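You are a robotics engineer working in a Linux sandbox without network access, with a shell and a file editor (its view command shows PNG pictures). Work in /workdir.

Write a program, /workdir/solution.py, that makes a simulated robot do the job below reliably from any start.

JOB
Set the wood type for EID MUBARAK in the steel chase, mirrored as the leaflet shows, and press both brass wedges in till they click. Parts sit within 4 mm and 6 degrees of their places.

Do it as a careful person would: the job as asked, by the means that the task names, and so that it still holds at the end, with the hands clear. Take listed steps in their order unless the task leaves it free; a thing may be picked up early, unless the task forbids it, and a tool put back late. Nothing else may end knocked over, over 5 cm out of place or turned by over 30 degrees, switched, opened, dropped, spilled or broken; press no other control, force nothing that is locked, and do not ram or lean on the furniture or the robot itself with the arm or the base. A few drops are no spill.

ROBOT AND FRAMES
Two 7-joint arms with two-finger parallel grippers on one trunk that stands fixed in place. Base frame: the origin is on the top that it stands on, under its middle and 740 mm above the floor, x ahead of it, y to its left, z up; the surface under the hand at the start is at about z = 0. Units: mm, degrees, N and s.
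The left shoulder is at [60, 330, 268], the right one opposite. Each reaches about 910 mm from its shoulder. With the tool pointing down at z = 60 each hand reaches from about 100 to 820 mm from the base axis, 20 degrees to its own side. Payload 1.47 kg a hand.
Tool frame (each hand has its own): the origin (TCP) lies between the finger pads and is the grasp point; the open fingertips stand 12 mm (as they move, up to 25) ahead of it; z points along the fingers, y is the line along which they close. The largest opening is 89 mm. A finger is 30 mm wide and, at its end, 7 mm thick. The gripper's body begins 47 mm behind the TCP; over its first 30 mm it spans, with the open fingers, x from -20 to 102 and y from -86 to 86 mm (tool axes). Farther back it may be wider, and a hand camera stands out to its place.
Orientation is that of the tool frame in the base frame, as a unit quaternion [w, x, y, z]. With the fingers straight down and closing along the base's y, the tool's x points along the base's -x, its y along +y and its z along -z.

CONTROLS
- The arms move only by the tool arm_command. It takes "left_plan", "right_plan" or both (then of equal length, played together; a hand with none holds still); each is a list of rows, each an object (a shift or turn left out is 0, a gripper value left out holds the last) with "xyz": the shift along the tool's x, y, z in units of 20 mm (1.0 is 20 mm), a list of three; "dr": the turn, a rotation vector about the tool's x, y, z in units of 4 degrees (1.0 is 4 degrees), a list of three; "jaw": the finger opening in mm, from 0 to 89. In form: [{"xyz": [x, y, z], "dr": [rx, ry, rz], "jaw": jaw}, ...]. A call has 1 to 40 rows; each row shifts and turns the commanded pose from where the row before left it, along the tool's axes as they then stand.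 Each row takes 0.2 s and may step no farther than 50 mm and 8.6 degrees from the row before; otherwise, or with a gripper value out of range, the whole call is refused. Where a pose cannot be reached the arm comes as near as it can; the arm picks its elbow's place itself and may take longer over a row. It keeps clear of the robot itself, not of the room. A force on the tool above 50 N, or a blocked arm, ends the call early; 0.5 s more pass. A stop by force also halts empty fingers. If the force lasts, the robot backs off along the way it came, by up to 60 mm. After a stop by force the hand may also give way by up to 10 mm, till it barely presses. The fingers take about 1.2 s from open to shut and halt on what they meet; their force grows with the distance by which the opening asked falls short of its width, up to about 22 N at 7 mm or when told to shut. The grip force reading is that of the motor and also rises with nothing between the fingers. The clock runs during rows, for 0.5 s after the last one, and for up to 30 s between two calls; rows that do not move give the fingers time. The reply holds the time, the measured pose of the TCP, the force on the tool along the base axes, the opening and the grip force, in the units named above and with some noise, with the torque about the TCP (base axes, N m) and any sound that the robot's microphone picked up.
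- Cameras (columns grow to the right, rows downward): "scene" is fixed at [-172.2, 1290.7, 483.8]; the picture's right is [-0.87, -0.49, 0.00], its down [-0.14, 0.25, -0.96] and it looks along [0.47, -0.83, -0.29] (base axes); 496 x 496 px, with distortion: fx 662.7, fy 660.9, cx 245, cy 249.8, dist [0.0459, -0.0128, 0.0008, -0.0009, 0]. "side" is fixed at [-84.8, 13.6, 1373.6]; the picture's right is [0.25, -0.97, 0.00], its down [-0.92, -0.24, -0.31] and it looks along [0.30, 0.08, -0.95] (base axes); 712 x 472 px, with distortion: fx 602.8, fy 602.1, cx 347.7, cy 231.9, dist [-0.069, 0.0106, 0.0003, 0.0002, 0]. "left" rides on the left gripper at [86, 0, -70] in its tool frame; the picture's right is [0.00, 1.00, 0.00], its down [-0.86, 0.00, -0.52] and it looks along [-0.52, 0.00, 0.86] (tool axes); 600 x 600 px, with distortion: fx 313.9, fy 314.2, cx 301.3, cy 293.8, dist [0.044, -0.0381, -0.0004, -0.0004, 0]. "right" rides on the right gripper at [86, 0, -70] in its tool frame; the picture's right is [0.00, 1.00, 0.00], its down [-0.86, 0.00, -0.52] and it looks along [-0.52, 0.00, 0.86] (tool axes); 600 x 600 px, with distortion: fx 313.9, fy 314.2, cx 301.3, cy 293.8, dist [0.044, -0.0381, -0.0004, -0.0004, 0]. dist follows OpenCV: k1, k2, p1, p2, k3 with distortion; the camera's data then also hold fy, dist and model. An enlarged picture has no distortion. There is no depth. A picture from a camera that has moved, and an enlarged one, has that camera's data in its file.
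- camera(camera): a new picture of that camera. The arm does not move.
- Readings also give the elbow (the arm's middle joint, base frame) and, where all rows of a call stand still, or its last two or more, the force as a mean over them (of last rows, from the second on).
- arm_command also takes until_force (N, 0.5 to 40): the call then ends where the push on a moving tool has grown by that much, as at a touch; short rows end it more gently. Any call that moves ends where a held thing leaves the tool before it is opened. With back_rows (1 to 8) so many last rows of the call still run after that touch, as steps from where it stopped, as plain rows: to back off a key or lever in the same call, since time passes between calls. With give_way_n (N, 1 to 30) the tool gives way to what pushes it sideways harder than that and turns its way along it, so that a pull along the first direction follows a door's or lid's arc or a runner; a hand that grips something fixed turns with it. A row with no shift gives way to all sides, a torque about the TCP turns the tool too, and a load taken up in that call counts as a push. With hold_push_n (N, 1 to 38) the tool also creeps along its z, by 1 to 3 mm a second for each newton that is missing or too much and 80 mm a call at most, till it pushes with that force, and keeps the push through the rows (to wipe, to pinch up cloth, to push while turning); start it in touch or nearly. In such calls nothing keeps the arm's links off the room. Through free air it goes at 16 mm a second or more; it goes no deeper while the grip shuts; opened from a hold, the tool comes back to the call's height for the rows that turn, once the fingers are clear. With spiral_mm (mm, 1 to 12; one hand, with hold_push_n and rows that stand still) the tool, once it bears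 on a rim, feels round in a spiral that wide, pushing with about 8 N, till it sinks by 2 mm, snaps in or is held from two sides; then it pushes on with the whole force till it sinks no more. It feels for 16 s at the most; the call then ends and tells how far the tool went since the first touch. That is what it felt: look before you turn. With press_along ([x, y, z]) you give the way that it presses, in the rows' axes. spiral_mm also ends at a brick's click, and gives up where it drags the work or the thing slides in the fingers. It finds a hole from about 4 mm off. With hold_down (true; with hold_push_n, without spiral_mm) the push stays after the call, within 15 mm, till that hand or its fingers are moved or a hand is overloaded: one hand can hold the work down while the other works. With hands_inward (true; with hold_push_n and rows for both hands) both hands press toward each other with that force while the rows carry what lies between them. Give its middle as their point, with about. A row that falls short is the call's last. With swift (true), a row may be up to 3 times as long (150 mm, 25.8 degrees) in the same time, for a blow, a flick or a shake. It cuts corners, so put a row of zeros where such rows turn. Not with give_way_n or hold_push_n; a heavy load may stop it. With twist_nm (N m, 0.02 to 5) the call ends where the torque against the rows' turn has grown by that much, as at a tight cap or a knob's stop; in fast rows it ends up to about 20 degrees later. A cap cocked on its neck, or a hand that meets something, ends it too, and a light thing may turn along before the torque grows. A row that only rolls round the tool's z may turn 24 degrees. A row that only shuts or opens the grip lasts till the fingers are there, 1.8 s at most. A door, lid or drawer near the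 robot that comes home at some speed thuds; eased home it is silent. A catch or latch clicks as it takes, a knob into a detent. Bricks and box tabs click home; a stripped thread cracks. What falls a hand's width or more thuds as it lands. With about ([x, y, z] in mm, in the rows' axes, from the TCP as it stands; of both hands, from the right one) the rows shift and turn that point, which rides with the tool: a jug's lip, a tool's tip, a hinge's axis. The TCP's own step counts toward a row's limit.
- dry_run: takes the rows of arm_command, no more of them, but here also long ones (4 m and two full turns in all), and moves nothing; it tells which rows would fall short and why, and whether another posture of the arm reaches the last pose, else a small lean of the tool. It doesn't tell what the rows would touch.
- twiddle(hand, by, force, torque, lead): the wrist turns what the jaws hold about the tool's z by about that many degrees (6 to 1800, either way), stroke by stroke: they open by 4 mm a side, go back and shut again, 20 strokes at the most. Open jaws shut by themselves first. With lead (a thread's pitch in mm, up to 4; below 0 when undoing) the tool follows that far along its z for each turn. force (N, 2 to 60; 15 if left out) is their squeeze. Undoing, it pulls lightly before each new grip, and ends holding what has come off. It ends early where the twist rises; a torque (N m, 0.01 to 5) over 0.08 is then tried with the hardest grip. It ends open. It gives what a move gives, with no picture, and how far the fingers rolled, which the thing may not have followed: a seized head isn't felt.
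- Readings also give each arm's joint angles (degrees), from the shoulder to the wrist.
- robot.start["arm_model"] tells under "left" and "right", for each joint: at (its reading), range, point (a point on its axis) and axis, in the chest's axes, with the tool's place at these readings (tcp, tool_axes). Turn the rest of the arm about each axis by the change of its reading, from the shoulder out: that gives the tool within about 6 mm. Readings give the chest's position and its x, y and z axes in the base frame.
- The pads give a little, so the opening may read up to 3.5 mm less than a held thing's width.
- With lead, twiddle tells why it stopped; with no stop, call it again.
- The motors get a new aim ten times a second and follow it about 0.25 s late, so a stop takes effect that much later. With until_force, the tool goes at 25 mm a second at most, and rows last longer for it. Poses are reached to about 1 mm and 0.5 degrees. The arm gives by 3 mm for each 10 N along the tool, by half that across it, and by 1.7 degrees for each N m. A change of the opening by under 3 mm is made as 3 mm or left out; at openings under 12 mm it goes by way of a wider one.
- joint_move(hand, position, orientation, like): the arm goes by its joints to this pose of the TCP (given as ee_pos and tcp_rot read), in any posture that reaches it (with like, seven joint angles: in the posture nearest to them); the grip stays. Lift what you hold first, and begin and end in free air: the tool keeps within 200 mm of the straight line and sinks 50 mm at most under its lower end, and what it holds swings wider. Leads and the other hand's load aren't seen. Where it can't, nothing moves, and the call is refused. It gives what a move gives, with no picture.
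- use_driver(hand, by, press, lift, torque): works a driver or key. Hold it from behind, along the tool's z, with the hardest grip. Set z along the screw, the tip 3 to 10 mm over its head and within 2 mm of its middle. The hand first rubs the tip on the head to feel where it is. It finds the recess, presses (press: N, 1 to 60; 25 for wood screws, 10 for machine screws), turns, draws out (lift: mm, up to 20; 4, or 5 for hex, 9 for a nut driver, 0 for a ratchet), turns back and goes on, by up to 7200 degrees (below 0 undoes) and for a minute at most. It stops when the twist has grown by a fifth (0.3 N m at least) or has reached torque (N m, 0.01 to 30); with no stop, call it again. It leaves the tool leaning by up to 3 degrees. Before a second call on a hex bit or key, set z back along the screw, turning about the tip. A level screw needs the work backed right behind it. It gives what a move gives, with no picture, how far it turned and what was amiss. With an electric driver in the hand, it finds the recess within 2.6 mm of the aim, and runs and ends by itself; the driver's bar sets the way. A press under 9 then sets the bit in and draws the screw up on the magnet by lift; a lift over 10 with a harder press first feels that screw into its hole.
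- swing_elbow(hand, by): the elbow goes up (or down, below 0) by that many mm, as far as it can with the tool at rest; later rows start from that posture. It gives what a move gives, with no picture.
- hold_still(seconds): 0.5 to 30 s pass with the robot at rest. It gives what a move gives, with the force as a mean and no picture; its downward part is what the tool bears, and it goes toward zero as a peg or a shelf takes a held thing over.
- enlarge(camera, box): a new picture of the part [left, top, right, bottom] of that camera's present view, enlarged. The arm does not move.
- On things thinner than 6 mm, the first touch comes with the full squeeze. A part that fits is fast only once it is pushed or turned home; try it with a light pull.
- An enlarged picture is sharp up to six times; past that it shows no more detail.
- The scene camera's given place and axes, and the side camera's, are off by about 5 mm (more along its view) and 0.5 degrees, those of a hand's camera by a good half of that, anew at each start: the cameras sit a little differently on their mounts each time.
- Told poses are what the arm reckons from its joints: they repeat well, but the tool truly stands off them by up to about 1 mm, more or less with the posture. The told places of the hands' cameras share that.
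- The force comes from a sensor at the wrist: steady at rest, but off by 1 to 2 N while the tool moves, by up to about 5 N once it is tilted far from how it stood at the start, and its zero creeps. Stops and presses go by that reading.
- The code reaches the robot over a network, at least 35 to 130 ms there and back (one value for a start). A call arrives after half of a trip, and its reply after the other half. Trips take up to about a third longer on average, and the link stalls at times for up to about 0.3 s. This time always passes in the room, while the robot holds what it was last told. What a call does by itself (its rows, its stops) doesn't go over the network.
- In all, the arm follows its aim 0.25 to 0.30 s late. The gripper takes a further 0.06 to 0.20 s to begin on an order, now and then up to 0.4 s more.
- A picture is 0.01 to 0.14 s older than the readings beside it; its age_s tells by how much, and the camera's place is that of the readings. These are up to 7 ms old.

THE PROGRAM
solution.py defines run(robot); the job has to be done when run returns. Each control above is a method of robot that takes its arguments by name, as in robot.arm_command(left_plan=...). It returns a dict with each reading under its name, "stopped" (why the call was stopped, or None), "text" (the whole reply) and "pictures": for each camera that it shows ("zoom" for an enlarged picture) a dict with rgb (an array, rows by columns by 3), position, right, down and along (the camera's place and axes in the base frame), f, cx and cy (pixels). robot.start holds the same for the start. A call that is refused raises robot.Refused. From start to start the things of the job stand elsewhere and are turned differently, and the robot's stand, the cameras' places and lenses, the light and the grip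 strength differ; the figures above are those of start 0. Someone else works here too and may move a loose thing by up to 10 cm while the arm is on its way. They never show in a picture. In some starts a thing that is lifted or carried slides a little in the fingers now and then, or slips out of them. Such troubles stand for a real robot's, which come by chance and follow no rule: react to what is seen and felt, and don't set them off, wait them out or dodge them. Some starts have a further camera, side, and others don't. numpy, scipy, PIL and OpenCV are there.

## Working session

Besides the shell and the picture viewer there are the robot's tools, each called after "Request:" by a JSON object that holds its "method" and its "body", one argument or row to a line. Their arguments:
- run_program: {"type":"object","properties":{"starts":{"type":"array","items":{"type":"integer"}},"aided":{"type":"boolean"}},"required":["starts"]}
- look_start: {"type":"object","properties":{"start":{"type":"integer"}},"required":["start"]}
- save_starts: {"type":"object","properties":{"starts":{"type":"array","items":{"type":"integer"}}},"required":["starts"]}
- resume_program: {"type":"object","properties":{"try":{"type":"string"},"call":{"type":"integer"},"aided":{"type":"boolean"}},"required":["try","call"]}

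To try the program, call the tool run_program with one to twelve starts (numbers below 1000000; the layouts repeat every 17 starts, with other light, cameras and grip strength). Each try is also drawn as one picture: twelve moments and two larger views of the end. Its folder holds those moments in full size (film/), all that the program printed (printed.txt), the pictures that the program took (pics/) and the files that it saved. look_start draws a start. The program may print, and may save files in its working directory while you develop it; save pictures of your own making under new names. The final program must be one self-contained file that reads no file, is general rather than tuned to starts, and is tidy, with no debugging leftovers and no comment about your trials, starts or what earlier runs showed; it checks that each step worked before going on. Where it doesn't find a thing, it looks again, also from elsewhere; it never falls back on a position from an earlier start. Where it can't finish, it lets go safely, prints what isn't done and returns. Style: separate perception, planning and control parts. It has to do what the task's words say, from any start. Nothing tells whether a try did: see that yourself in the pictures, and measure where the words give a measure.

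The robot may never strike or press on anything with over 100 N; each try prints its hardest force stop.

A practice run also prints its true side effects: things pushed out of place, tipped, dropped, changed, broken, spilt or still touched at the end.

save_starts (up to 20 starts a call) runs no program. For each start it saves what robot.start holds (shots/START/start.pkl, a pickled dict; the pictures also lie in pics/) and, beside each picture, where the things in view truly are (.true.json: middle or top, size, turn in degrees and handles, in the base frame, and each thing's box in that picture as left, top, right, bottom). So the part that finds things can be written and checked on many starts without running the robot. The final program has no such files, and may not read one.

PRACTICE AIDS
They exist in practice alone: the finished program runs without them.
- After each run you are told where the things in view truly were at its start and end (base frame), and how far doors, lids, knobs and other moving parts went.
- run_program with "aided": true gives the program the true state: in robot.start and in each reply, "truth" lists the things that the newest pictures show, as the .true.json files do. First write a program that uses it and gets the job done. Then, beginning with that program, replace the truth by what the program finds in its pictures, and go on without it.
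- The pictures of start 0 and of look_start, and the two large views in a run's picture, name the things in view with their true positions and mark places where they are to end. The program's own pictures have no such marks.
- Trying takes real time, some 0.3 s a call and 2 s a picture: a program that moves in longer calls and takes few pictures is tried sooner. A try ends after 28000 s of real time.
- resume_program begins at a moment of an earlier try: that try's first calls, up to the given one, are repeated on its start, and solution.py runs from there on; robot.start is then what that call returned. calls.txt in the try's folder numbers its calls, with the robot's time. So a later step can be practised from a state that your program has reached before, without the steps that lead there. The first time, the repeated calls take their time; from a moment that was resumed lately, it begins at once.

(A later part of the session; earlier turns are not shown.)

```bash
cd /workdir && cat src/10_perception.py
```

```text
# ======================================================================================
# Perception
# ======================================================================================

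def brightness(rgb):
    return np.log(rgb.sum(-1) + 30)


def yellowness(rgb):
    """High on wood and brass, nil on the type's faces; shadows change it little."""
    return (rgb[..., 1] - rgb[..., 2]) / (rgb[..., 1] + rgb[..., 2] + 12)


def warmth(rgb):
    """High on wood, nil on steel and felt."""
    return (rgb[..., 0] - rgb[..., 2]) / (rgb[..., 0] + rgb[..., 2] + 12)


def redness(rgb):
    return (rgb[..., 0] - rgb[..., 1]) / (rgb[..., 0] + rgb[..., 1] + 12)


def woodiness(rgb):
    return np.log(np.maximum(rgb[..., 0] + rgb[..., 1] - 1.3 * rgb[..., 2], 0) + 25)


class Picture:
    """A picture with its camera. The blockers are boxes that hide what lies behind them."""

    def __init__(self, data, pose=None, blockers=()):
        self.rgb = data["rgb"].astype(np.float32)
        self.pose = self.told_pose(data) if pose is None else pose
        self.focal = np.array([data["f"], data.get("fy", data["f"])])
        self.centre = np.array([data["cx"], data["cy"]])
        self.dist = data.get("dist", np.zeros(5))
        self.size = np.array(self.rgb.shape[1::-1])
        self.blockers = list(blockers)

    @staticmethod
    def told_pose(data):
        axes = np.column_stack([data["right"], data["down"], data["along"]])
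        return pose_of(data["position"], Rotation.from_matrix(axes).as_matrix())

    @property
    def eye(self):
        return self.pose[:3, 3]

    def project(self, points):
        local = (points - self.eye) @ self.pose[:3, :3]
        depth = np.maximum(local[..., 2], 1e-3)
        x, y = local[..., 0] / depth, local[..., 1] / depth
        k1, k2, p1, p2, _ = self.dist
        r2 = np.minimum(x * x + y * y, 2.0)
        k = 1 + r2 * (k1 + k2 * r2)
        bent = np.stack([x * k + 2 * p1 * x * y + p2 * r2, y * k + 2 * p2 * x * y + p1 * r2], -1)
        return np.clip(bent * self.focal + self.centre, -1e4, 1e4)

    def sees(self, points, blockers=()):
        pixels = self.project(points)
        seen = ((pixels > 1) & (pixels < self.size - 2)).all(-1)
        for box in self.blockers + list(blockers):
            seen[seen] = ~hides(box, self.eye, points[seen])
        return seen

    def colours(self, points, blur=0.0):
        """The colours seen at a two-dimensional array of points."""
        pixels = self.project(points).astype(np.float32)
        rgb = cv2.GaussianBlur(self.rgb, (0, 0), blur) if blur > 0.4 else self.rgb
        return cv2.remap(rgb, pixels, None, cv2.INTER_LINEAR, borderMode=cv2.BORDER_REPLICATE)

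    def pixel_size(self, point):
        return max(abs((point - self.eye) @ self.pose[:3, 2]), 30) / self.focal[0]


def hides(box, eye, points):
    """Whether the box lies between the eye and each of the points."""
    start = (eye - box.pose[:3, 3]) @ box.pose[:3, :3]
    way = (points - eye) @ box.pose[:3, :3] + 1e-9
    a, b = (-box.half - start) / way, (box.half - start) / way
    return np.maximum(np.minimum(a, b).max(-1), 0) < np.minimum(np.maximum(a, b).min(-1), 1)


# ---- Fitting the edges of a shape to pictures ----

def along_outline(outline, spacing, solid_inside=True):
    """Points and tangents round a polygon, running so that the solid is on their left."""
    a = np.array(outline, float)
    b = np.roll(a, -1, 0)
    if ((a[:, 0] * b[:, 1] - a[:, 1] * b[:, 0]).sum() > 0) != solid_inside:
        a, b = b, a
    return along_edges(np.pad(a, ((0, 0), (0, 1))), np.pad(b, ((0, 0), (0, 1))), spacing)


def along_edges(starts, ends, spacing):
    counts = np.maximum(np.round(np.linalg.norm(ends - starts, axis=1) / spacing), 1).astype(int)
    points = [a + np.outer((np.arange(n) + 0.75) / (n + 0.5), b - a) for a, b, n in zip(starts, ends, counts)]
    return np.vstack(points), np.repeat(unit(ends - starts), counts, 0)


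class Walls:
    """Upright walls between two colours. Each has an outline, whether the solid lies inside that, the
    profile (outward, z) of its side, and 1 if the colour's measure rises away from the solid, else -1."""

    def __init__(self, measure, step, spacing, walls):
        self.measure, self.step = measure, step
        rims, tangents, signs = [], [], []
        for outline, solid_inside, profile, sign in walls:
            points, tangent = along_outline(outline, spacing, solid_inside)
            profile = list(profile) + [profile[0]] * (3 - len(profile))
            rims.append(np.stack([points + out * np.cross(tangent, Z) + z * Z for out, z in profile], 1))
            tangents.append(tangent)
            signs.append(np.full(len(points), sign))
        self.rims, self.tangents, self.signs = map(np.concatenate, (rims, tangents, signs))

    def edges(self, eye):
        """Of each wall, the rim that bounds the solid as seen from the eye."""
        rays = unit(self.rims - eye)
        outward = np.cross(rays[:, 0], self.tangents)
        outermost = np.einsum("nki,ni->nk", rays, outward).argmax(1)
        return self.rims[np.arange(len(rays)), outermost], self.tangents, self.signs


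class Silhouette:
    """A convex body whose colour's measure is higher than that of its surroundings."""

    def __init__(self, measure, step, spacing, vertices):
        self.measure, self.step, self.spacing, self.vertices = measure, step, spacing, vertices

    def edges(self, eye):
        ahead = unit(-eye)
        right = unit(np.cross(ahead, np.eye(3)[np.abs(ahead).argmin()]))
        rays = self.vertices - eye
        seen = np.column_stack([rays @ right, rays @ np.cross(right, ahead)]) / (rays @ ahead)[:, None]
        ring = self.vertices[cv2.convexHull(seen.astype(np.float32) * 1e3, returnPoints=False).ravel()]
        points, tangents = along_edges(ring, np.roll(ring, -1, 0), self.spacing)
        return points, tangents, np.full(len(points), -1)


class Strokes:
    """Straight edges, with the solid on their left. Without a measure, any change of colour counts."""

    def __init__(self, measure, step, spacing, starts, ends):
        self.measure, self.step = measure, step
        self.points, self.tangents = along_edges(np.array(starts, float), np.array(ends, float), spacing)

    def edges(self, eye):
        return self.points, self.tangents, np.ones(len(self.points))


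def face_rim(kind):
    """The edges of the wooden face that a block's glyph stands on."""
    rim = np.array([(x, y, HALF[kind][2] - RELIEF) for x, y in rectangle(*HALF[kind][:2])])
    return Strokes(None, 0.05, 1.5, rim, np.roll(rim, -1, 0))


def finger_rims():
    """What a hand's camera sees of the edges of its wide open fingers, in the tool frame."""
    starts = np.array([(-15, 44.4, 8), (11, 44.4, 12.5), (14.5, 50.5, 12), (15, 51.4, -1)])
    ends = np.array([(-15, 44.4, -22), (-11, 44.4, 12.5), (14.5, 47, 12), (15, 51.4, 9)])
    return Strokes(brightness, 0.3, 1.0, np.vstack([starts, ends * (1, -1, 1)]), np.vstack([ends, starts * (1, -1, 1)]))


SHAPES = {kind: Walls(yellowness, 0.08, 1.5, [(outline, i == 0, [(0, 11.5), (0, 11.5 - RELIEF)], 1)
                                              for i, outline in enumerate(outlines)])
          for kind, outlines in GLYPHS.items()}
SHAPES["wedge"] = Silhouette(yellowness, 0.2, 1.2, WEDGE_CORNERS)
SHAPES["board"] = Walls(warmth, 0.1, 8, [(rectangle(*BOARD_HALF[:2]), True, [(0, 8)], 1)])
SHAPES["chase"] = Walls(warmth, 0.1, 3.5, [
    (rectangle(*CHASE_HALF[:2]), True, [(0, CHASE_TOP), (0, 0)], 1),
    (rectangle(*CHASE_BED), True, [(0, CHASE_TOP)], -1),
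    *[(rectangle(line.half_length, SLOT_HALF_WIDTH, line.y), False,
       [(-CHAMFER, CHASE_TOP), (0, CHASE_TOP - CHAMFER), (0, CHASE_FLOOR)], -1) for line in LINES]])

Fit = namedtuple("Fit", "pose hits seen error weakest")
Edges = namedtuple("Edges", "points normals offsets weights glare")
# How far a guess may be off along and about x, y and z.
LEVEL = (30, 30, 0.4, 0.1, 0.1, 30)
NEAR_LEVEL = (30, 30, 1.0, 0.3, 0.3, 30)
FREE = (30, 30, 8, 15, 15, 30)
GLARE_SPREAD = 0.3


def find_edges(picture, shape, pose, reach, blockers):
    """For the shape's edge points in view: how far across them the picture shows such an edge, how
    clearly, and how far a pixel's glare from its brighter side would shift it."""
    points, tangents, signs = shape.edges(apply(inverse(pose), picture.eye))
    points, tangents = apply(pose, points), tangents @ pose[:3, :3].T
    seen = picture.sees(points, blockers)
    points, tangents, signs = points[seen], tangents[seen], signs[seen]
    normals = unit(np.cross(points - picture.eye, tangents))
    if not len(points):
        return Edges(points, normals, *np.zeros((3, 0)))
    pixel = picture.pixel_size(pose[:3, 3])
    step = max(reach / 8, 0.55 * pixel)
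    count = int(np.ceil(reach / step)) + 4
    across = points[:, None] + normals[:, None] * (np.arange(-count, count + 1) * step)[:, None]
    rgb = sum(picture.colours(across + tangents[:, None] * side) for side in (-0.4, 0, 0.4)) / 3
    before, after = (rgb[:, :-6] + rgb[:, 1:-5]) / 2, (rgb[:, 5:-1] + rgb[:, 6:]) / 2
    if shape.measure:
        contrast = signs[:, None] * (shape.measure(after) - shape.measure(before)) / shape.step
    else:
        contrast = np.linalg.norm(np.log((after + 10) / (before + 10)), axis=-1) / 2 / shape.step
    slope = np.linalg.norm(rgb[:, 4:-2] - rgb[:, 2:-4] + (rgb[:, 5:-1] - rgb[:, 1:-5]) / 2, axis=-1)
    response = slope * np.clip(contrast, 0, 1)
    places = np.arange(3 - count, count - 2) * step
    best = (response * np.exp(-0.5 * (places / max(reach, 2 * step)) ** 2))[:, 1:-1].argmax(1) + 1
    rows = np.arange(len(best))
    a, b, c = (response[rows, best + k] for k in (-1, 0, 1))
    offsets = places[best] + step * np.clip((a - c) / np.minimum(2 * (a - 2 * b + c), -1e-6), -1, 1)
    glare = pixel * np.tanh(2 * (brightness(before) - brightness(after))[rows, best])
    return Edges(points, normals, offsets, np.clip(2 * contrast[rows, best] - 0.5, 0, 1), glare)


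def fit(pictures, shape, guess, spread, reach=3.0, blockers=(), axes=np.eye(3)):
    """Moves the shape from the guess onto its edges in the pictures. The spread tells how far the
    guess may be off along and about the axes."""
    pose, stiffness = guess, np.r_[spread, GLARE_SPREAD] ** -2.0
    finest = max(0.6, 1.5 * min(picture.pixel_size(guess[:3, 3]) for picture in pictures))
    for span in [reach] * 2 + list(np.geomspace(max(reach, finest), finest, 5)[1:]) + [finest]:
        found = [find_edges(picture, shape, pose, span, blockers) for picture in pictures]
        points, normals, offsets, weights, glare = map(np.concatenate, zip(*found))
        if weights.sum() < 8:
            return Fit(guess, 0.0, len(weights), finest, 0.0)
        rows = np.column_stack([normals @ axes, np.radians(np.cross(points - pose[:3, 3], normals) @ axes), glare])
        so_far = np.r_[(pose[:3, 3] - guess[:3, 3]) @ axes, turn_vector(pose @ guess.T) @ axes, 0]
        change = np.zeros(7)
        for _ in range(3):
            trust = weights / (1 + ((offsets - rows @ change) / (0.35 * span)) ** 2) ** 2 / (0.6 * span) ** 2
            change = np.linalg.solve((rows.T * trust) @ rows + np.diag(stiffness),
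                                     (rows.T * trust) @ offsets - so_far * stiffness)
        pose = pose_of(pose[:3, 3] + axes @ change[:3], turn(axes @ change[3:6], 1)[:3, :3] @ pose[:3, :3])
    left = np.abs(offsets - rows @ change)
    hits = weights * np.exp(-(left / (0.75 * finest)) ** 4)
    borne_out = np.linalg.solve(normals.T @ normals + np.eye(3), (normals.T * hits) @ normals + np.eye(3))
    return Fit(pose, float(hits.sum()), len(hits), float(np.mean(np.minimum(left + finest * (1 - weights), finest))),
               float(np.linalg.eigvals(borne_out).real.min()))


def share(found):
    """The part of a fitted shape's edges in view that the pictures bear out."""
    return found.hits / max(found.seen, 25)


def merit(found):
    return found.hits - 1.5 * (found.seen - found.hits) - 2 * found.error * found.seen
```

```bash
cd /workdir && cat src/11_finding.py src/12_scene.py
```

```text
# ---- Finding the large things ----

TABLE_STEP = 8.0
TABLE = grid(np.arange(-80, 1200, TABLE_STEP), np.arange(-880, 960, TABLE_STEP), [0.0])[:, :, 0]


def agreement(picture, measure, points, values, yaws, mask=True):
    """For each yaw and place on the table: how well a pattern of values at points agrees with the picture."""
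    rim = int(np.linalg.norm(points[:, :2], axis=1).max() / TABLE_STEP) + 2
    layers = {}
    for z in np.unique(points[:, 2]):
        level = TABLE + z * Z
        seen = (picture.sees(level) & mask).astype(np.float32)
        value = measure(picture.colours(level, TABLE_STEP * picture.focal[0] / 1500)) * seen
        layers[z] = np.pad([seen, value, value ** 2], ((0, 0), (rim, rim), (rim, rim)))
    rows, columns = TABLE.shape[:2]
    scores = []
    for yaw in yaws:
        cells = np.round(apply(turn(Z, yaw), points)[:, :2] / TABLE_STEP).astype(int) + rim
        sums = {value: np.zeros((3, rows, columns), np.float32) for value in np.unique(values)}
        for (i, j), z, value in zip(cells, points[:, 2], values):
            sums[value] += layers[z][:, i:i + rows, j:j + columns]
        count, total, squares = sum(sums.values())
        count = np.maximum(count, 1)
        product = sum(value * part[1] for value, part in sums.items())
        pattern = sum(value * part[0] for value, part in sums.items())
        scatter = np.maximum(squares / count - (total / count) ** 2, 0) + 1e-3
        scores.append((product - pattern * total / count) / np.sqrt(scatter))
    return np.array(scores) / (len(values) * values.std())


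def best_place(scores, yaws):
    k, i, j = np.unravel_index(scores.argmax(), scores.shape)
    return flat(*TABLE[i, j], yaws[k])


def leaflet_pattern(spacing):
    width, height = LEAFLET_SIZE
    across, up = grid(np.arange(6 - width / 2, width / 2, 1.3 * spacing), np.arange(14, height, spacing)).reshape(-1, 2).T
    values = np.zeros(len(up))
    for left, right, bottom, top, shade in LEAFLET_PRINT:
        values[(across > left) & (across < right) & (up > bottom) & (up < top)] = np.log(shade)
    lean = np.radians(LEAFLET_LEAN)
    return np.column_stack([across, up * np.sin(lean), up * np.cos(lean)]), values


def refine_leaflet(pictures, pose):
    """The leaflet's pose near a guess, and how well its print then matches in each picture, up to 1."""
    points, values = leaflet_pattern(8)

    def matches(candidate):
        placed = apply(candidate, points)
        shades = [(brightness(picture.colours(placed[None]))[0], picture.sees(placed)) for picture in pictures]
        return np.array([np.corrcoef(shade[seen], values[seen])[0, 1] * np.sqrt(seen.mean())
                         if seen.mean() > 0.2 else 0 for shade, seen in shades]).clip(0)

    for size in (6, 6, 3, 3, 1.5):
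        pose = max((pose @ flat(x, y, 0, yaw / 2.5) for x, y, yaw in grid(*[(0, -size, size)] * 3).reshape(-1, 3)),
                   key=lambda candidate: np.sum(matches(candidate) ** 2))
    return pose, matches(pose)


def find_leaflet(pictures):
    """The leaflet's pose, or None."""
    yaws = np.arange(-165, -14, 7.5)
    scores = sum(agreement(picture, brightness, *leaflet_pattern(23), yaws).clip(0) ** 2 for picture in pictures)
    for _ in range(3):
        guess = best_place(scores, yaws)
        pose, matches = refine_leaflet(pictures, guess)
        if matches.max() > 0.5 and np.sum(matches ** 2) > 0.42:
            return pose
        scores[:, np.linalg.norm(TABLE - guess[:3, 3], axis=-1) < 40] = 0
    return None


def is_chase(found):
    return found.hits > 70 and share(found) > 0.55 and found.weakest > 0.35


def find_chase(picture, mask, blockers=()):
    """The chase's pose, or None."""
    points = grid((-126, -112, -90, -45, 0, 45, 90, 112, 126), (-63, -28, 0, 28, 63), [12]).reshape(-1, 3)
    in_slot = np.any([(points[:, 1] == line.y) & (np.abs(points[:, 0]) < line.half_length) for line in LINES], 0)
    in_bed = (np.abs(points[:, :2]) < CHASE_BED).all(1) & ~in_slot
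    around = along_outline(rectangle(*CHASE_HALF[:2] + 14), 36)[0] + 12 * Z
    yaws = np.arange(0, 360, 6)
    scores = (agreement(picture, redness, points, in_bed * 1.0, yaws, mask).clip(0)
              * agreement(picture, woodiness, np.vstack([points, around]),
                          np.r_[np.zeros(len(points)), np.ones(len(around))], yaws, mask).clip(0))
    fits = []
    for _ in range(4):
        guess = best_place(scores, yaws)
        scores[:, np.linalg.norm(TABLE - guess[:3, 3], axis=-1) < 14] = 0
        fits += [fit([picture], SHAPES["chase"], guess @ turn(Z, yaw), NEAR_LEVEL, 12.0, blockers) for yaw in (0, 180)]
    best = max(fits, key=lambda found: found.hits * found.weakest)
    turned_round = fit([picture], SHAPES["chase"], best.pose @ turn(Z, 180), NEAR_LEVEL, 3.0, blockers)
    return best.pose if is_chase(best) and best.hits > max(280, turned_round.hits + 15) else None


def find_boards(pictures, mask):
    inside = grid(np.linspace(-120, 120, 6), (-58, 0, 58), [8]).reshape(-1, 3)
    around = along_outline(rectangle(*BOARD_HALF[:2] + 12), 45)[0] + 8 * Z
    yaws = np.arange(0, 180, 6)
    scores = sum(agreement(p, warmth, np.vstack([inside, around]), np.r_[np.zeros(len(inside)), np.ones(len(around))],
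                           yaws, mask).clip(0) ** 2 for p in pictures)
    boards = []
    for _ in range(4):
        found = fit(pictures, SHAPES["board"], best_place(scores, yaws), NEAR_LEVEL, 12.0)
        scores[:, box_distance(Box(found.pose, BOARD_HALF), TABLE) < 50] = 0
        if share(found) > 0.45 and len(boards) < 2:
            boards.append(found.pose)
    return boards


# ---- Finding the type and the wedges ----

PATCH_STEP, PATCH_CELLS = 2.0, 21
TYPE_YAWS = np.arange(0, 360, 12)


def type_templates():
    """For each kind and yaw: a block's face as weights that add up to nil, and the cells that it covers."""
    faces, covers, fine = [], [], 8
    for (kind, outlines), yaw in itertools.product(GLYPHS.items(), TYPE_YAWS):
        drawn = []
        for polygons in (outlines, [rectangle(max(HALF[kind][0], 8.0), 17.5)]):
            canvas = np.zeros((PATCH_CELLS * fine,) * 2, np.float32)
            turned = [np.array(polygon) @ turn(Z, yaw)[:2, :2].T for polygon in polygons]
            cv2.fillPoly(canvas, [np.int32((p[:, ::-1] / PATCH_STEP + PATCH_CELLS / 2) * fine) for p in turned], 1.0)
            drawn.append(cv2.resize(canvas, (PATCH_CELLS,) * 2, interpolation=cv2.INTER_AREA))
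        glyph, cover = cv2.GaussianBlur(drawn[0], (0, 0), 0.5).ravel(), drawn[1].ravel()
        centred = np.average(glyph, weights=cover) - glyph
        faces.append(cover * centred / np.sqrt(np.sum(cover * centred ** 2) * cover.sum()))
        covers.append(cover / cover.sum())
    return np.array(faces).T, np.array(covers).T


TYPE_FACES, TYPE_COVERS = type_templates()


def match_type(picture, level, wanted):
    """The cells of a level grid that may hold a glyph, and their match with each kind at each yaw."""
    blur = 0.4 * PATCH_STEP / picture.pixel_size(level[wanted].mean(0))
    view = woodiness(picture.colours(level, blur))
    view -= view.mean()
    busy = cv2.blur(view ** 2, (13, 13)) - cv2.blur(view, (13, 13)) ** 2 > 0.08 ** 2
    windows = np.lib.stride_tricks.sliding_window_view(np.pad(view, PATCH_CELLS // 2, "edge"), (PATCH_CELLS,) * 2)
    patches = windows[wanted & busy].reshape(-1, PATCH_CELLS ** 2)
    scatter = np.maximum(patches ** 2 @ TYPE_COVERS - (patches @ TYPE_COVERS) ** 2, 0) + 0.08 ** 2
    return level[wanted & busy], (patches @ TYPE_FACES / np.sqrt(scatter)).reshape(-1, len(GLYPHS), len(TYPE_YAWS))


def level_grid(places, z, step):
    low, high = places.min(0) - 24, places.max(0) + 24
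    return grid(np.arange(low[0], high[0], step), np.arange(low[1], high[1], step), [z])[:, :, 0]


def cells_of(places):
    return tuple(np.clip(np.round((places[..., k] - TABLE[0, 0, k]) / TABLE_STEP).astype(int), 0, TABLE.shape[k] - 1)
                 for k in (0, 1))


def spot_type(picture, mask):
    """Places over the masked cells of the table that look like a glyph, the likeliest first."""
    level = level_grid(TABLE[mask], 26.0, PATCH_STEP)
    places, matches = match_type(picture, level, mask[cells_of(level)])
    scores = (matches.max(2) - 0.08 * (np.array(list(GLYPHS)) == "I")).max(1, initial=0)
    spots = []
    while scores.size and scores.max() > 0.55:
        spots.append((float(scores.max()), places[scores.argmax()]))
        scores[np.linalg.norm(places - spots[-1][1], axis=1) < 21] = 0
    return spots


def spot_brass(picture, mask):
    """Places over the masked cells of the table that have the colour and size of a wedge."""
    level = level_grid(TABLE[mask], 11.0, 1.5)
    rgb, wanted = picture.colours(level, 0.8), mask[cells_of(level)]
    yellow = yellowness(rgb)
    brass = (yellow > np.percentile(yellow[wanted], 70) + 0.22) & (rgb[..., 1] > 0.6 * rgb[..., 0])
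    brass = cv2.morphologyEx((brass & picture.sees(level)).astype(np.uint8), cv2.MORPH_OPEN, np.ones((5, 5)))
    count, labels = cv2.connectedComponents(brass)
    blobs = [labels == k for k in range(1, count)]
    return sorted(((float(yellow[blob].mean()), level[blob].mean(0)) for blob in blobs
                   if 200 < blob.sum() * 1.5 ** 2 < 2500 and wanted[blob].mean() > 0.3), key=lambda spot: -spot[0])


# ---- Telling what a thing is and how it lies ----

def body(kind, pose):
    return Box(pose, HALF[kind])


def lowest(kind, pose):
    return (apply(pose, WEDGE_CORNERS) if kind == "wedge" else corners(body(kind, pose)))[:, 2].min()


def level(pose, axis):
    """The orientation that a pose takes when one of its axes is turned upward by the shortest way."""
    up = pose[:3, :3] @ axis
    hinge = unit(np.cross(up, Z))
    return turn(hinge, swing(hinge, up, Z)) @ pose_of(axes=pose[:3, :3])


def upper_axis(pose):
    k = np.abs(pose[2, :3]).argmax()
    return np.eye(3)[k] * np.sign(pose[2, k])


def at_height(kind, pose, eye, floor):
    """The pose, moved along the line of sight until the part's lowest corner is at this height."""
    ray = pose[:3, 3] - eye
    return shift(*ray * (floor - lowest(kind, pose)) / ray[2]) @ pose


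def settle(pictures, kind, found, floors, blockers):
    """Of the ways in which a freely fitted part can rest, the one that the pictures bear out best."""
    eye, up = pictures[0].eye, upper_axis(found.pose)
    tilt = np.degrees(np.arccos(min(found.pose[2, :3] @ up, 1)))
    face = apply(found.pose, up * HALF[kind])
    lying = shift(*face) @ level(found.pose, up) @ shift(*-up * HALF[kind])
    options = []
    for floor in floors:
        ray = face - eye
        guess = shift(*ray * (floor - lowest(kind, lying)) / ray[2]) @ lying
        flat_fit = fit(pictures, SHAPES[kind], guess, LEVEL, 2.0, blockers)
        options.append((flat_fit.error, flat_fit))
        if tilt > 5:
            leaning = fit(pictures, SHAPES[kind], at_height(kind, found.pose, eye, floor), (30, 30, 1, 15, 15, 30), 1.5, blockers)
            options.append((1.15 * leaning.error + 0.015 + 0.01 * (floor > 0), leaning))
    return min(options, key=lambda option: option[0])[1]


def star_upright(picture, pose, blockers):
    """Of the five poses that look alike in a star's glyph, the one that fits its block."""
    centre = shift(0, -1.6, 0)
    poses = [pose @ centre @ turn(Z, 72 * k) @ inverse(centre) for k in range(5)]
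    rims = [find_edges(picture, face_rim("star"), candidate, 1.5, blockers) for candidate in poses]
    return poses[np.argmax([np.sum(rim.weights * np.exp(-(rim.offsets / 0.6) ** 2)) for rim in rims])]


def stands_alone(picture, pose):
    """Whether a bar has plain wood on both sides, as the glyph I has and no stem of another one."""
    shades = woodiness(picture.colours(apply(pose, grid((-5.3, 0, 5.3), np.arange(-13, 14, 2), [10])[:, :, 0])))
    return np.percentile(shades[[0, 2]] - np.median(shades[1]), 15, axis=1).max() > 0.25


def identify_type(picture, place, blockers):
    """The kind and the free fit of a glyph near a place, or None."""
    around = level_grid(place[None] + [[-16], [16]], 26.0, PATCH_STEP)
    places, matches = match_type(picture, around, np.linalg.norm(around - place, axis=-1) < 13)
    if not len(places):
        return None
    best, options = matches.max(0), []
    for _ in range(7):
        k, j = np.unravel_index(best.argmax(), best.shape)
        best[k, (j + np.arange(-2, 3)) % len(TYPE_YAWS)] = -1
        kind = list(GLYPHS)[k]
        if kind in ("star", "I"):
            best[k] = -1
        guess = flat(*places[matches[:, k, j].argmax()] - 11.5 * Z, TYPE_YAWS[j])
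        options.append((kind, fit([picture], SHAPES[kind], guess, FREE, 4.0, blockers)))
    kind, found = max(options, key=lambda option: merit(option[1]))
    if share(found) < 0.8 or found.seen < 0.7 * len(SHAPES[kind].signs) or not -14 < lowest(kind, found.pose) < 32:
        return None
    if kind == "I" and not stands_alone(picture, found.pose):
        return None
    return kind, found._replace(pose=star_upright(picture, found.pose, blockers)) if kind == "star" else found


def wedge_fits(pictures, place, blockers):
    """Free fits of a wedge near a place, from all the ways that it may lie, the best first."""
    guesses = [flat(*place, yaw) @ lying for lying, turns in
               ((turn(Y, -90), 360), (np.eye(4), 180), (turn(Y, 180), 180), (turn(X, 90), 360))
               for yaw in range(0, turns, 30)]
    fits = sorted((fit(pictures, SHAPES["wedge"], guess, (30, 30, 5, 15, 15, 30), 6.0, blockers) for guess in guesses),
                  key=lambda found: found.error)
    turned_over = [fit(pictures, SHAPES["wedge"], fits[0].pose @ turn(Y, angle), FREE, 2.5, blockers) for angle in (0, 180)]
    return sorted(fits + turned_over, key=lambda found: found.error)


# ---- What is known of the scene ----

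SHARP = 0.75


class Part:
    """A block or a wedge. Of a wedge it may not be sure yet which end is the tapered one."""

    def __init__(self, kind, pose, sure=True):
        self.kind, self.pose, self.sure = kind, pose, sure
        self.slot = None
        self.held = False


class Scene:
    def __init__(self):
        self.leaflet = self.chase = None
        self.boards, self.parts = [], []
        self.table_points = []

    def boxes(self, without=None):
        boxes = [body(part.kind, part.pose) for part in self.parts if part is not without and not part.held]
        boxes += [Box(board @ shift(z=BOARD_HALF[2]), BOARD_HALF) for board in self.boards]
        return boxes + ([] if self.chase is None else [Box(self.chase @ shift(z=CHASE_HALF[2]), CHASE_HALF)])

    def blockers(self, without=None):
        return [Box(part.pose, HALF[part.kind] + 0.3 * part.held - 0.2) for part in self.parts if part is not without]

    def loose(self, kind):
        return [part for part in self.parts if part.kind == kind and part.slot is None]

    def in_slot(self, slot):
        return next((part for part in self.parts if part.slot is slot), None)

    def is_complete(self):
        kinds = [part.kind for part in self.parts]
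        return self.chase is not None and all(kinds.count(kind) >= [s.kind for s in SLOTS].count(kind) for kind in HALF)

    def open_table(self):
        """The cells of the table's plane that are neither under the leaflet nor behind the wall."""
        x, y, _ = np.moveaxis(apply(inverse(self.leaflet), TABLE), -1, 0)
        return (y < WALL_BEHIND_LEAFLET) & ~((np.abs(x) < LEAFLET_SIZE[0] / 2) & (y > 0))

    def is_on_table(self, places):
        """Whether places lie between things that were seen standing on the table."""
        points = np.array(self.table_points + [corner[:2] for box in self.boxes() for corner in corners(box)])
        return Delaunay(points).find_simplex(places[:, :2]) >= 0

    def over_chase(self, places, rim=0.0):
        if self.chase is None:
            return np.zeros(np.shape(places)[:-1], bool)
        return (np.abs(apply(inverse(self.chase), places)[..., :2]) < CHASE_HALF[:2] + rim).all(-1)

    def floors(self, place):
        floors = (0.0, 2 * BOARD_HALF[2])
        if self.over_chase(place, -10):
            return CHASE_FLOOR, CHASE_TOP
        return floors + (CHASE_TOP,) if self.over_chase(place, 10) else floors

    def well_seen(self, picture, balls, steepest=50.0):
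        """The cells of the table over which a picture would show a part well; the balls hide some."""
        rays = TABLE + 20 * Z - picture.eye
        seen = self.open_table() & (np.linalg.norm(rays[..., :2], axis=-1) < -rays[..., 2] * np.tan(np.radians(steepest)))
        for offset in (20 * X, -20 * X, 20 * Y, -20 * Y):
            seen[seen] = picture.sees(TABLE[seen] + 20 * Z + offset, [body(p.kind, p.pose) for p in self.parts if p.held])
        ways, centres = unit(rays[seen]), balls[:, :3] - picture.eye
        along = np.clip(ways @ centres.T, 0, np.linalg.norm(rays[seen], axis=1)[:, None])
        seen[seen] = (np.sum(centres ** 2, 1) - 2 * along * (ways @ centres.T) + along ** 2 > (0.85 * balls[:, 3]) ** 2).all(1)
        return seen

    def follow_chase(self, picture, search=False):
        """Finds the chase anew in a picture, with what lies in it; tells whether it did."""
        pose = None
        if self.chase is not None:
            found = fit([picture], SHAPES["chase"], self.chase, NEAR_LEVEL, 5.0, self.blockers())
            pose = found.pose if is_chase(found) else None
        if pose is None and search:
            pose = find_chase(picture, self.open_table(), [body(p.kind, p.pose) for p in self.parts if p.held])
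        if pose is None:
            return False
        for part in self.parts:
            if self.over_chase(part.pose[:3, 3]) and not part.held:
                part.pose = pose @ inverse(self.chase) @ part.pose
        self.chase = pose
        return True

    def follow_part(self, picture, part):
        """Finds a part anew, near where it was thought to be; tells whether it did."""
        blockers = self.blockers(part)
        guesses = [part.pose, shift(*part.pose[:3, 3]) @ level(part.pose, upper_axis(part.pose))]
        fits = [fit([picture], SHAPES[part.kind], guess, (10, 10, 4, 8, 8, 10), 5.0, blockers) for guess in guesses]
        found = settle([picture], part.kind, max(fits, key=merit), self.floors(part.pose[:3, 3]), blockers)
        if share(found) < (0.65 if part.kind == "wedge" else 0.8) or angle_between(found.pose, part.pose) > 32:
            return False
        part.pose = found.pose
        return True

    def unknown_spots(self, picture, mask):
        """Places in a picture that look like a part where none is known: whether of brass, and where."""
        if not mask.any():
            return []
        spots = [(True, place) for _, place in spot_brass(picture, mask)]
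        spots += [(False, place) for score, place in spot_type(picture, mask) if score > 0.7 or not self.over_chase(place, 8)]
        known = [part for part in self.parts if not part.held]
        return [(brass, place) for brass, place in spots
                if all(box_distance(body(part.kind, part.pose), place - 8 * Z * (not brass)) > 5 for part in known)]

    def identify(self, picture, brass, place):
        """Adds the part that a picture shows at a spot, if it shows one."""
        blockers = self.blockers()
        named = ("wedge", wedge_fits([picture], place, blockers)[0]) if brass else identify_type(picture, place, blockers)
        if named is None:
            return
        kind, found = named
        found = settle([picture], kind, found, self.floors(found.pose[:3, 3]), blockers)
        if share(found) > (0.55 if brass else 0.75) and all(distance(p.pose, found.pose) > 11 for p in self.parts):
            self.parts.append(Part(kind, found.pose, sure=not brass))
            self.table_points.append(found.pose[:2, 3])

    def take_in(self, picture, mask):
        """Brings the loose parts over the masked cells up to date with a sharp picture."""
        for part in list(self.parts):
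            place = part.pose[:3, 3]
            if part.slot is None and not part.held and mask[cells_of(place)] and picture.pixel_size(place) < SHARP:
                if not self.follow_part(picture, part):
                    self.parts.remove(part)
        for brass, place in self.unknown_spots(picture, mask)[:6]:
            if picture.pixel_size(place) < SHARP:
                self.identify(picture, brass, place)

    def find_taper(self, picture, wedge):
        """Settles how a wedge lies, from a picture along its length."""
        blockers = self.blockers(wedge)
        best, *others = wedge_fits([picture], wedge.pose[:3, 3], blockers)
        rival = min((found.error for found in others if found.pose[:3, 2] @ best.pose[:3, 2] < 0.7), default=np.inf)
        found = settle([picture], "wedge", best, self.floors(best.pose[:3, 3]), blockers)
        if share(found) > 0.6:
            wedge.pose, wedge.sure = found.pose, rival > 1.1 * best.error + 0.015

    def follow_held(self, picture, part, tool):
        """Finds how a held part sits in the fingers; tells whether it did."""
        spread = (2, 0.5, 1.5, 0.7, 3, 0.7) if part.kind == "wedge" else (5, 0.5, 3, 0.7, 8, 1.5)
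        found = max((fit([picture], SHAPES[part.kind], part.pose, spread, reach, axes=tool[:3, :3]) for reach in (2.5, 7.0)),
                    key=merit)
        if share(found) < 0.65:
            return False
        part.pose = found.pose
        return True

    def misfit(self, part, slot):
        """How far a part is from its place: its shift in the chase's axes, and the angle."""
        goal = self.chase @ slot.pose
        turns = (0, 180) if part.kind in ("I", "wedge") else (0,)
        return (apply(inverse(goal), part.pose[:3, 3]), min(angle_between(goal @ turn(Z, a), part.pose) for a in turns))
```

```bash
cd /workdir && cat src/20_arm.py src/21_space.py
```

```text
# ======================================================================================
# Planning
# ======================================================================================

# ---- The arms ----

FULL_OPENING = 88.8
FINGER_HALF_WIDTH = 15.0
# Balls (x, y, z, radius) round a gripper's body and camera in its tool frame, and round the mast.
BODY_BALLS = np.array([(0, -32, -66, 24), (0, 0, -66, 24), (0, 32, -66, 24), (0, -22, -100, 34), (0, 22, -100, 34),
                       (0, 0, -140, 44), (0, 0, -190, 44), (88, 0, -74, 20), (56, 0, -100, 14),
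                       (-48, 0, -112, 22), (-48, 0, -135, 22)], float)
MAST_BALLS = np.array([(0, 0, 15, 52), (0, 0, 60, 48), (45, 0, 88, 38), (-70, 0, 88, 42)]
                      + [(5 - 0.36 * z, 0, 100 + z, 34) for z in range(0, 600, 40)] + [(-230, 0, 780, 150)], float)


def tip_reach(opening):
    """How far the fingertips stand ahead of the TCP."""
    return np.sqrt(55 ** 2 - ((opening - 18) / 2) ** 2) - 29.5


def finger_balls(opening):
    """Balls round the two fingers and their links; the tips are drawn by points."""
    face, tip, edge = opening / 2, tip_reach(opening), FINGER_HALF_WIDTH
    one = [(x, face + y, tip, 0) for x in np.linspace(-edge, edge, 9) for y in (0, 7)]
    one += [(x, face + y, tip - z, 0) for x in (-edge, edge) for y in (0, 7) for z in (5, 10, 16, 24)]
    one += [(x, face + 10, tip - z, 4) for x in (-4, 4) for z in (12, 20, 28)]
    one += [(0, face + 10, tip - 42, 15), (0, face + 20, tip - 58, 14), (0, 56 + face / 3, -52, 16)]
    return np.vstack([one, np.array(one) * (1, -1, 1, 1)])


def hand_boxes(tool, opening):
    """Boxes round what of a hand hides things from its camera."""
    face, tip = opening / 2, tip_reach(opening)
    boxes = [Box(shift(0, 0, -100), np.array([23, 58, 54]))]
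    for side in (-1, 1):
        boxes += [Box(shift(0, side * (face + 4.2), tip - 20), np.array([16, 4, 21])),
                  Box(shift(0, side * (face + 20), tip - 40), np.array([12, 14, 34]))]
    return [Box(tool @ box.pose, box.half) for box in boxes]


def placed_balls(poses, balls):
    """The balls as they stand at each of the poses."""
    centres = balls[:, :3] @ poses[..., :3, :3].swapaxes(-1, -2) + poses[..., None, :3, 3]
    return np.concatenate([centres, np.broadcast_to(balls[:, 3:], centres.shape[:-1] + (1,))], -1)


def spin(axes, angles):
    return Rotation.from_rotvec(axes * np.asarray(angles)[..., None], degrees=True).as_matrix()


def turned(rotations, vectors):
    return (rotations @ vectors[..., None])[..., 0]


def swings_for(axis, a, b, product):
    """The two angles about an axis that give a this dot product with b; NaN where there are none."""
    fixed = dot(a, axis) * dot(b, axis)
    cosine = (product - fixed) / np.maximum(np.hypot(dot(a, b) - fixed, dot(axis, np.cross(a, b))), 1e-9)
    apart = np.degrees(np.arccos(np.where(np.abs(cosine) <= 1, cosine, np.nan)))
    return swing(axis, a, b) + np.stack([-apart, apart])


class Arm:
    """Kinematics of an arm whose first three axes meet at the shoulder, the fifth and sixth at the wrist.
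    Postures are rows of seven joint angles."""

    def __init__(self, start, side):
        model = start["arm_model"][side]
        chest = pose_of(start["chest position"], np.transpose(start["chest axes"]))
        self.rest, self.limits = np.array(model["at"]), np.array(model["range"]).T
        self.points, self.axes = apply(chest, model["point"]), unit(model["axis"] @ chest[:3, :3].T)
        self.tool = chest @ pose_of(model["tcp"], Rotation.from_matrix(np.transpose(model["tool_axes"])).as_matrix())
        self.shoulder, self.wrist = self.points[1], self.points[4]
        self.column = np.array([(*self.shoulder[:2], z, 50) for z in np.arange(30, self.shoulder[2], 30)]
                               + [(*self.shoulder[:2], -10, 68)])
        cross = np.cross(np.eye(3), self.axes[:, None])
        self.generators = np.zeros((7, 4, 4))
        self.generators[:, :3, :3], self.generators[:, :3, 3] = cross, -turned(cross, self.points)

    def joint_motions(self, changes):
        angles = np.radians(changes)[..., None, None]
        return np.eye(4) + np.sin(angles) * self.generators + (1 - np.cos(angles)) * (self.generators @ self.generators)

    def forward(self, postures):
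        """The tool's pose, and a point on each joint's axis with that axis."""
        links = self.joint_motions(postures - self.rest)
        for k in range(1, 7):
            links[..., k, :, :] = links[..., k - 1, :, :] @ links[..., k, :, :]
        return (links[..., 6, :, :] @ self.tool, turned(links[..., :3, :3], self.points) + links[..., :3, 3],
                turned(links[..., :3, :3], self.axes))

    def balls(self, postures):
        """Balls round the links from the shoulder to the wrist."""
        tool, points, axes = self.forward(postures)
        _, shoulder, upper, elbow, wrist, _, _ = np.moveaxis(points, -2, 0)
        _, lift, _, bend, roll, nod, _ = np.moveaxis(axes, -2, 0) * np.sign(self.axes[0, 2])
        forearm = wrist + roll * dot(elbow - wrist, roll)[..., None]
        chain = [(shoulder, 58), (shoulder + 75 * lift, 62), (0.6 * shoulder + 0.4 * upper + 50 * lift, 68),
                 (0.35 * shoulder + 0.65 * upper, 55), (upper - 40 * bend, 62), (elbow, 58), (elbow - 80 * bend, 60),
                 (0.85 * forearm + 0.15 * wrist - 35 * bend, 65), (0.55 * forearm + 0.45 * wrist, 50),
                 (0.28 * forearm + 0.72 * wrist - 55 * nod, 48), (wrist - 50 * nod, 50), (wrist + 5 * nod, 50),
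                 (tool[..., :3, 3] - 255 * tool[..., :3, 2], 52)]
        return np.stack([np.concatenate([c, np.full(c.shape[:-1] + (1,), r)], -1) for c, r in chain], -2)

    def postures(self, pose, spare=8.0):
        """Postures all over the range that put the tool at the pose."""
        a, rest = self.axes, self.rest
        last = np.arange(-172.0, 173.0, 4.0) - rest[6]
        rigid = pose @ inverse(self.tool) @ self.joint_motions(np.outer(-last, np.eye(7)[6]))[:, 6]
        reach = turned(rigid[:, :3, :3], self.wrist) + rigid[:, :3, 3] - self.shoulder
        lower, upper = self.wrist - self.points[3], self.points[3] - self.shoulder
        bend = swings_for(a[3], lower, upper, (dot(reach, reach) - lower @ lower - upper @ upper) / 2)[1]
        last, rigid, reach, bend = (v[np.isfinite(bend)] for v in (last, rigid[:, :3, :3], reach, bend))
        if not len(bend):
            return np.zeros((0, 7))
        elbow, way = spin(a[3], bend), unit(reach)
        folded = unit(turned(elbow, lower) + upper)
        aimed = spin(unit(folded + way), np.full(len(way), 180.0))
        swivels = swings_for(way, turned(aimed @ elbow, a[4]), turned(rigid, a[5]), a[4] @ a[5])
        which = np.nonzero(np.isfinite(swivels))[1]
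        if not len(which):
            return np.zeros((0, 7))
        upper_arm = spin(way[which], swivels[np.isfinite(swivels)]) @ aimed[which]
        second = swings_for(a[1], a[2], a[0], turned(upper_arm, a[2]) @ a[0]).ravel()
        which, upper_arm, second = (v[np.isfinite(second)] for v in (np.tile(which, 2), np.vstack([upper_arm] * 2), second))
        first = swing(a[0], turned(spin(a[1], second), a[2]), turned(upper_arm, a[2]))
        third = swing(a[2], a[1], turned((spin(a[0], first) @ spin(a[1], second)).swapaxes(1, 2) @ upper_arm, a[1]))
        hand = (upper_arm @ elbow[which]).swapaxes(1, 2) @ rigid[which]
        fifth = swing(a[4], a[5], turned(hand, a[5]))
        sixth = -swing(a[5], a[4], turned(hand.swapaxes(1, 2), a[4]))
        found = np.column_stack([first, second, third, bend[which], fifth, sixth, last[which]]) + rest
        middle = self.limits.mean(0)
        found = (found - middle + 180) % 360 - 180 + middle
        return found[self.spare(found) > spare]

    def spare(self, postures):
        """The angle that is left to the nearest joint limit."""
        return np.minimum(postures - self.limits[0], self.limits[1] - postures).min(-1)

    def discomfort(self, postures):
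        """A cost, counted in seconds, for postures that are near a limit, stretched, twisted or low."""
        near_limit = np.maximum(32 - np.minimum(postures - self.limits[0], self.limits[1] - postures), 0) / 12
        elbow_height = self.forward(postures)[1][..., 3, 2]
        return (np.sum(near_limit ** 2, -1) + (np.maximum(60 - postures[..., 3], 0) / 12) ** 2
                + (postures[..., 2] / 70) ** 2 + (postures[..., 4] / 90) ** 2
                + (np.maximum(380 - elbow_height, 0) / 90) ** 2)

    def follow(self, postures, poses):
        """Takes each posture through the tool poses by the least joint motion.
        Gives the postures on the way, and for each whether it got through."""
        way, through = [], np.ones(len(postures), bool)
        for pose in poses:
            before = postures
            for _ in range(3):
                tool, points, axes = self.forward(postures)
                error = np.hstack([(pose[:3, 3] - tool[:, :3, 3]) / 300,
                                   np.radians(turn_vector(pose[:3, :3] @ tool[:, :3, :3].swapaxes(1, 2)))])
                effect = np.concatenate([np.cross(axes, tool[:, None, :3, 3] - points) / 300, axes], -1)
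                damped = effect.swapaxes(1, 2) @ effect + 1e-4 * np.eye(6)
                postures = postures + np.degrees(effect @ np.linalg.solve(damped, error[..., None]))[..., 0]
            through &= ((np.abs(error).max(1) < 0.002) & (self.spare(postures) > 4)
                        & (np.abs(postures - before).max(1) < 22))
            way.append(postures)
        return np.stack(way, 1), through


# ---- Free space, and ways through it ----

JOINT_SPEED = 46.0
WALL_BEHIND_LEAFLET = 190.0


def between(start, end, step=25.0, long_way=False):
    """Poses from the start (left out) to the end, on a straight line."""
    twist = turn_vector(end @ start.T)
    half = np.radians(np.linalg.norm(twist)) / 2
    yaw = 2 * np.degrees(np.arctan2(np.sin(half) * unit(twist)[2], np.cos(half)))
    lean = turn_vector(turn(Z, -yaw) @ end @ start.T)
    yaw -= 360 * np.sign(yaw) * long_way
    count = int(np.ceil(max(distance(start, end) / step, np.hypot(yaw, np.linalg.norm(lean)) / 8, 1e-3)))
    parts = np.arange(1, count + 1) / count
    poses = np.repeat(start[None], count, 0)
    poses[:, :3, :3] = spin(Z, parts * yaw) @ spin(lean, parts) @ start[:3, :3]
    poses[:, :3, 3] += np.outer(parts, end[:3, 3] - start[:3, 3])
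    return poses


def ball_gaps(balls, others):
    apart = np.sqrt(np.maximum(np.sum(balls[..., :, None, :3] ** 2, -1) + np.sum(others[..., None, :, :3] ** 2, -1)
                               - 2 * balls[..., :3] @ others[..., :3].swapaxes(-1, -2), 0))
    return (apart - balls[..., :, None, 3] - others[..., None, :, 3]).min((-1, -2))


def backdrop(leaflet):
    """Boxes for the leaflet on its stand and for the wall behind it, each with the gap to keep."""
    width, height = LEAFLET_SIZE
    sheet = leaflet @ turn(X, -LEAFLET_LEAN) @ shift(0, 60, height / 2)
    wall = leaflet @ shift(0, WALL_BEHIND_LEAFLET + 1000, 0)
    return [(Box(sheet, np.array([width / 2, 60, height / 2])), 9.0), (Box(wall, np.array([4000, 1000, 4000])), 25.0)]


class Space:
    """The room that one arm has. Its measures tell the slack in mm; below zero something is too near."""

    def __init__(self, arm, tall, low, balls, opening=FULL_OPENING, load=None):
        self.arm, self.tall, self.low, self.balls = arm, tall, low, balls
        self.hand = np.vstack([BODY_BALLS, finger_balls(opening)])
        self.load = None if load is None else np.pad(corners(load), ((0, 0), (0, 1)))

    def hand_slack(self, poses, loaded=False):
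        hand = np.vstack([self.hand, self.load]) if loaded and self.load is not None else self.hand
        balls = placed_balls(poses, hand)
        centres, radii = balls[..., :3], balls[..., 3]
        bulky = np.minimum(radii, 4)
        slack = centres[..., 2] - radii - bulky - 2
        for box, gap in self.tall:
            slack = np.minimum(slack, box_distance(box, centres) - radii - gap)
        near = centres[..., 2] - radii < 60
        if near.any():
            points, margins, least = centres[near], radii[near] + bulky[near] + 1, slack[near]
            around = Box(shift(*(points.max(0) + points.min(0)) / 2), np.ptp(points, axis=0) / 2 + 60)
            for box in self.low:
                if box_distance(around, box.pose[:3, 3]) < np.linalg.norm(box.half):
                    least = np.minimum(least, box_distance(box, points) - margins)
            slack[near] = least
        return np.minimum(slack.min(-1), ball_gaps(balls, np.vstack([self.balls, self.arm.column])) - 6)

    def arm_slack(self, postures):
        balls = self.arm.balls(postures)
        centres, radii = balls[..., :3], balls[..., 3]
        slack = centres[..., 2] - radii - 45
        for box, gap in self.tall:
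            slack = np.minimum(slack, box_distance(box, centres) - radii - gap - 12)
        outer = np.concatenate([placed_balls(self.arm.forward(postures)[0], BODY_BALLS), balls[..., -4:, :]], -2)
        return np.min([slack.min(-1), ball_gaps(balls, self.balls) - 10, ball_gaps(outer, balls[..., :4, :]) + 5,
                       ball_gaps(balls[..., -6:, :], self.arm.column)], 0)

    def slack(self, postures):
        return np.minimum(self.arm_slack(postures), self.hand_slack(self.arm.forward(postures)[0], True))

    def stances(self, pose, onward=(), most=14):
        """Postures at a pose from which the arm can also go on through the onward poses, with those that
        it ends in and the costs."""
        postures = self.arm.postures(pose)
        costs = self.arm.discomfort(postures) if len(postures) else np.zeros(0)
        if len(postures):
            costs[self.arm_slack(postures) < 0] = np.inf
        chosen = []
        while len(chosen) < most and costs.min(initial=np.inf) < 25:
            chosen.append(postures[costs.argmin()])
            costs[np.abs(postures - chosen[-1]).max(1) < 18] = np.inf
        if not chosen:
            return np.zeros((0, 7)), np.zeros((0, 7)), np.zeros(0)
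        way, through = self.arm.follow(np.array(chosen), [pose, *onward])
        through &= self.arm_slack(way).min(1) > 0
        first, last = way[through, 0], way[through, -1]
        return first, last, (self.arm.discomfort(way[:, 0]) + self.arm.discomfort(way[:, -1]))[through] / 2

    def can_follow(self, posture, poses):
        way, through = self.arm.follow(posture[None], poses)
        return through[0] and self.arm_slack(way).min() > min(-5, self.arm_slack(posture) - 5)

    def level_route(self, posture, start, goal, onward):
        """Tool poses that lead to the goal without a change of posture, and leave the arm able to go on."""
        least = min(4, self.hand_slack(np.array([start, goal]), True).min() - 1)
        outward = unit(((start + goal)[:3, 3] / 2 - self.arm.shoulder) * (1, 1, 0))
        routes = []
        for long_way in (False, True)[:1 + (angle_between(start, goal) > 70)]:
            for bulge in (0 * Z, 30 * Z, 60 * X, 70 * outward, -60 * X + 30 * Z, 130 * X, 150 * outward, 110 * Z):
                poses = between(start, goal, 34, long_way)
                poses[:, :3, 3] += np.outer(np.sin(np.pi * np.arange(1, len(poses) + 1) / len(poses)), bulge)
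                if len(poses) * 14 < np.linalg.norm(bulge) or self.hand_slack(poses, True).min() < least:
                    continue
                way, through = self.arm.follow(posture[None], [*poses, *onward])
                if through[0] and self.arm_slack(way).min() > min(0, self.arm_slack(posture) - 2):
                    routes.append((0.2 * len(poses) + self.arm.discomfort(way[0, -1]), poses))
                    break
        return min(routes, key=lambda route: route[0], default=(np.inf, None))

    def joint_way_is_free(self, start, end, least):
        parts = np.linspace(0, 1, int(np.abs(end - start).max() / 4) + 3)
        postures = start + np.outer(parts, end - start)
        places = self.arm.forward(postures)[0][:, :3, 3]
        way = unit(places[-1] - places[0])
        astray = places - places[0] - np.outer(np.clip((places - places[0]) @ way, 0, (places[-1] - places[0]) @ way), way)
        if np.linalg.norm(astray, axis=1).max() > 170 or places[:, 2].min() < min(places[[0, -1], 2]) - 35:
            return False
        from_ends = np.minimum(parts, 1 - parts) * np.abs(end - start).max()
        return bool(np.all(self.slack(postures) > least + np.minimum(0.5 * from_ends, 14)))

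    def joint_route(self, start, goal, avoid=()):
        """Postures to pass by joint moves on the way to the goal, itself the last; None if none are found."""
        nodes = [start, goal]
        for posture, offset in itertools.product((start, goal), (90 * Z, 180 * Z, 120 * Z + 80 * X, 120 * Z - 80 * X)):
            pose = self.arm.forward(posture)[0]
            way, through = self.arm.follow(posture[None], between(pose, shift(*offset) @ pose, 40))
            nodes += list(way[through, -1])
        for part in (0, 0.25, 0.5, 0.75, 1):
            middle = start + part * (goal - start)
            tucked = np.array([middle[0], -25, 0, 120, 0, 85, middle[6]])
            nodes += [middle + share * (tucked - middle) for share in (0, 0.35, 1) if share or 0 < part < 1]
        chance = np.random.default_rng(len(avoid))
        nodes += list(start + chance.uniform(0, 1, (24, 1)) * (goal - start) + chance.normal(0, 25, (24, 7)))
        nodes = np.array(nodes)
        slack = self.slack(nodes)
        least = min(slack[0] - 1, slack[1] - 1, 0)
        nodes = nodes[(np.arange(len(nodes)) < 2) | (slack > least + 8) & (self.arm.spare(nodes) > 8)]
        times = np.abs(nodes[:, None] - nodes).max(-1) / JOINT_SPEED + 1
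        queue, reached = [(0.0, 0.0, [0])], set()
        while queue:
            _, spent, route = heapq.heappop(queue)
            last, ends = route[-1], nodes[route[-2:]]
            if last in reached or len(route) > 1 and (
                    any(np.abs(ends - refused).max() < 8 for refused in avoid) or not self.joint_way_is_free(*ends, least)):
                continue
            if last == 1:
                return nodes[route[1:]]
            reached.add(last)
            for k in set(range(len(nodes))) - reached:
                heapq.heappush(queue, (spent + times[last, k] + times[k, 1] * (k != 1), spent + times[last, k], route + [k]))
        return None
```

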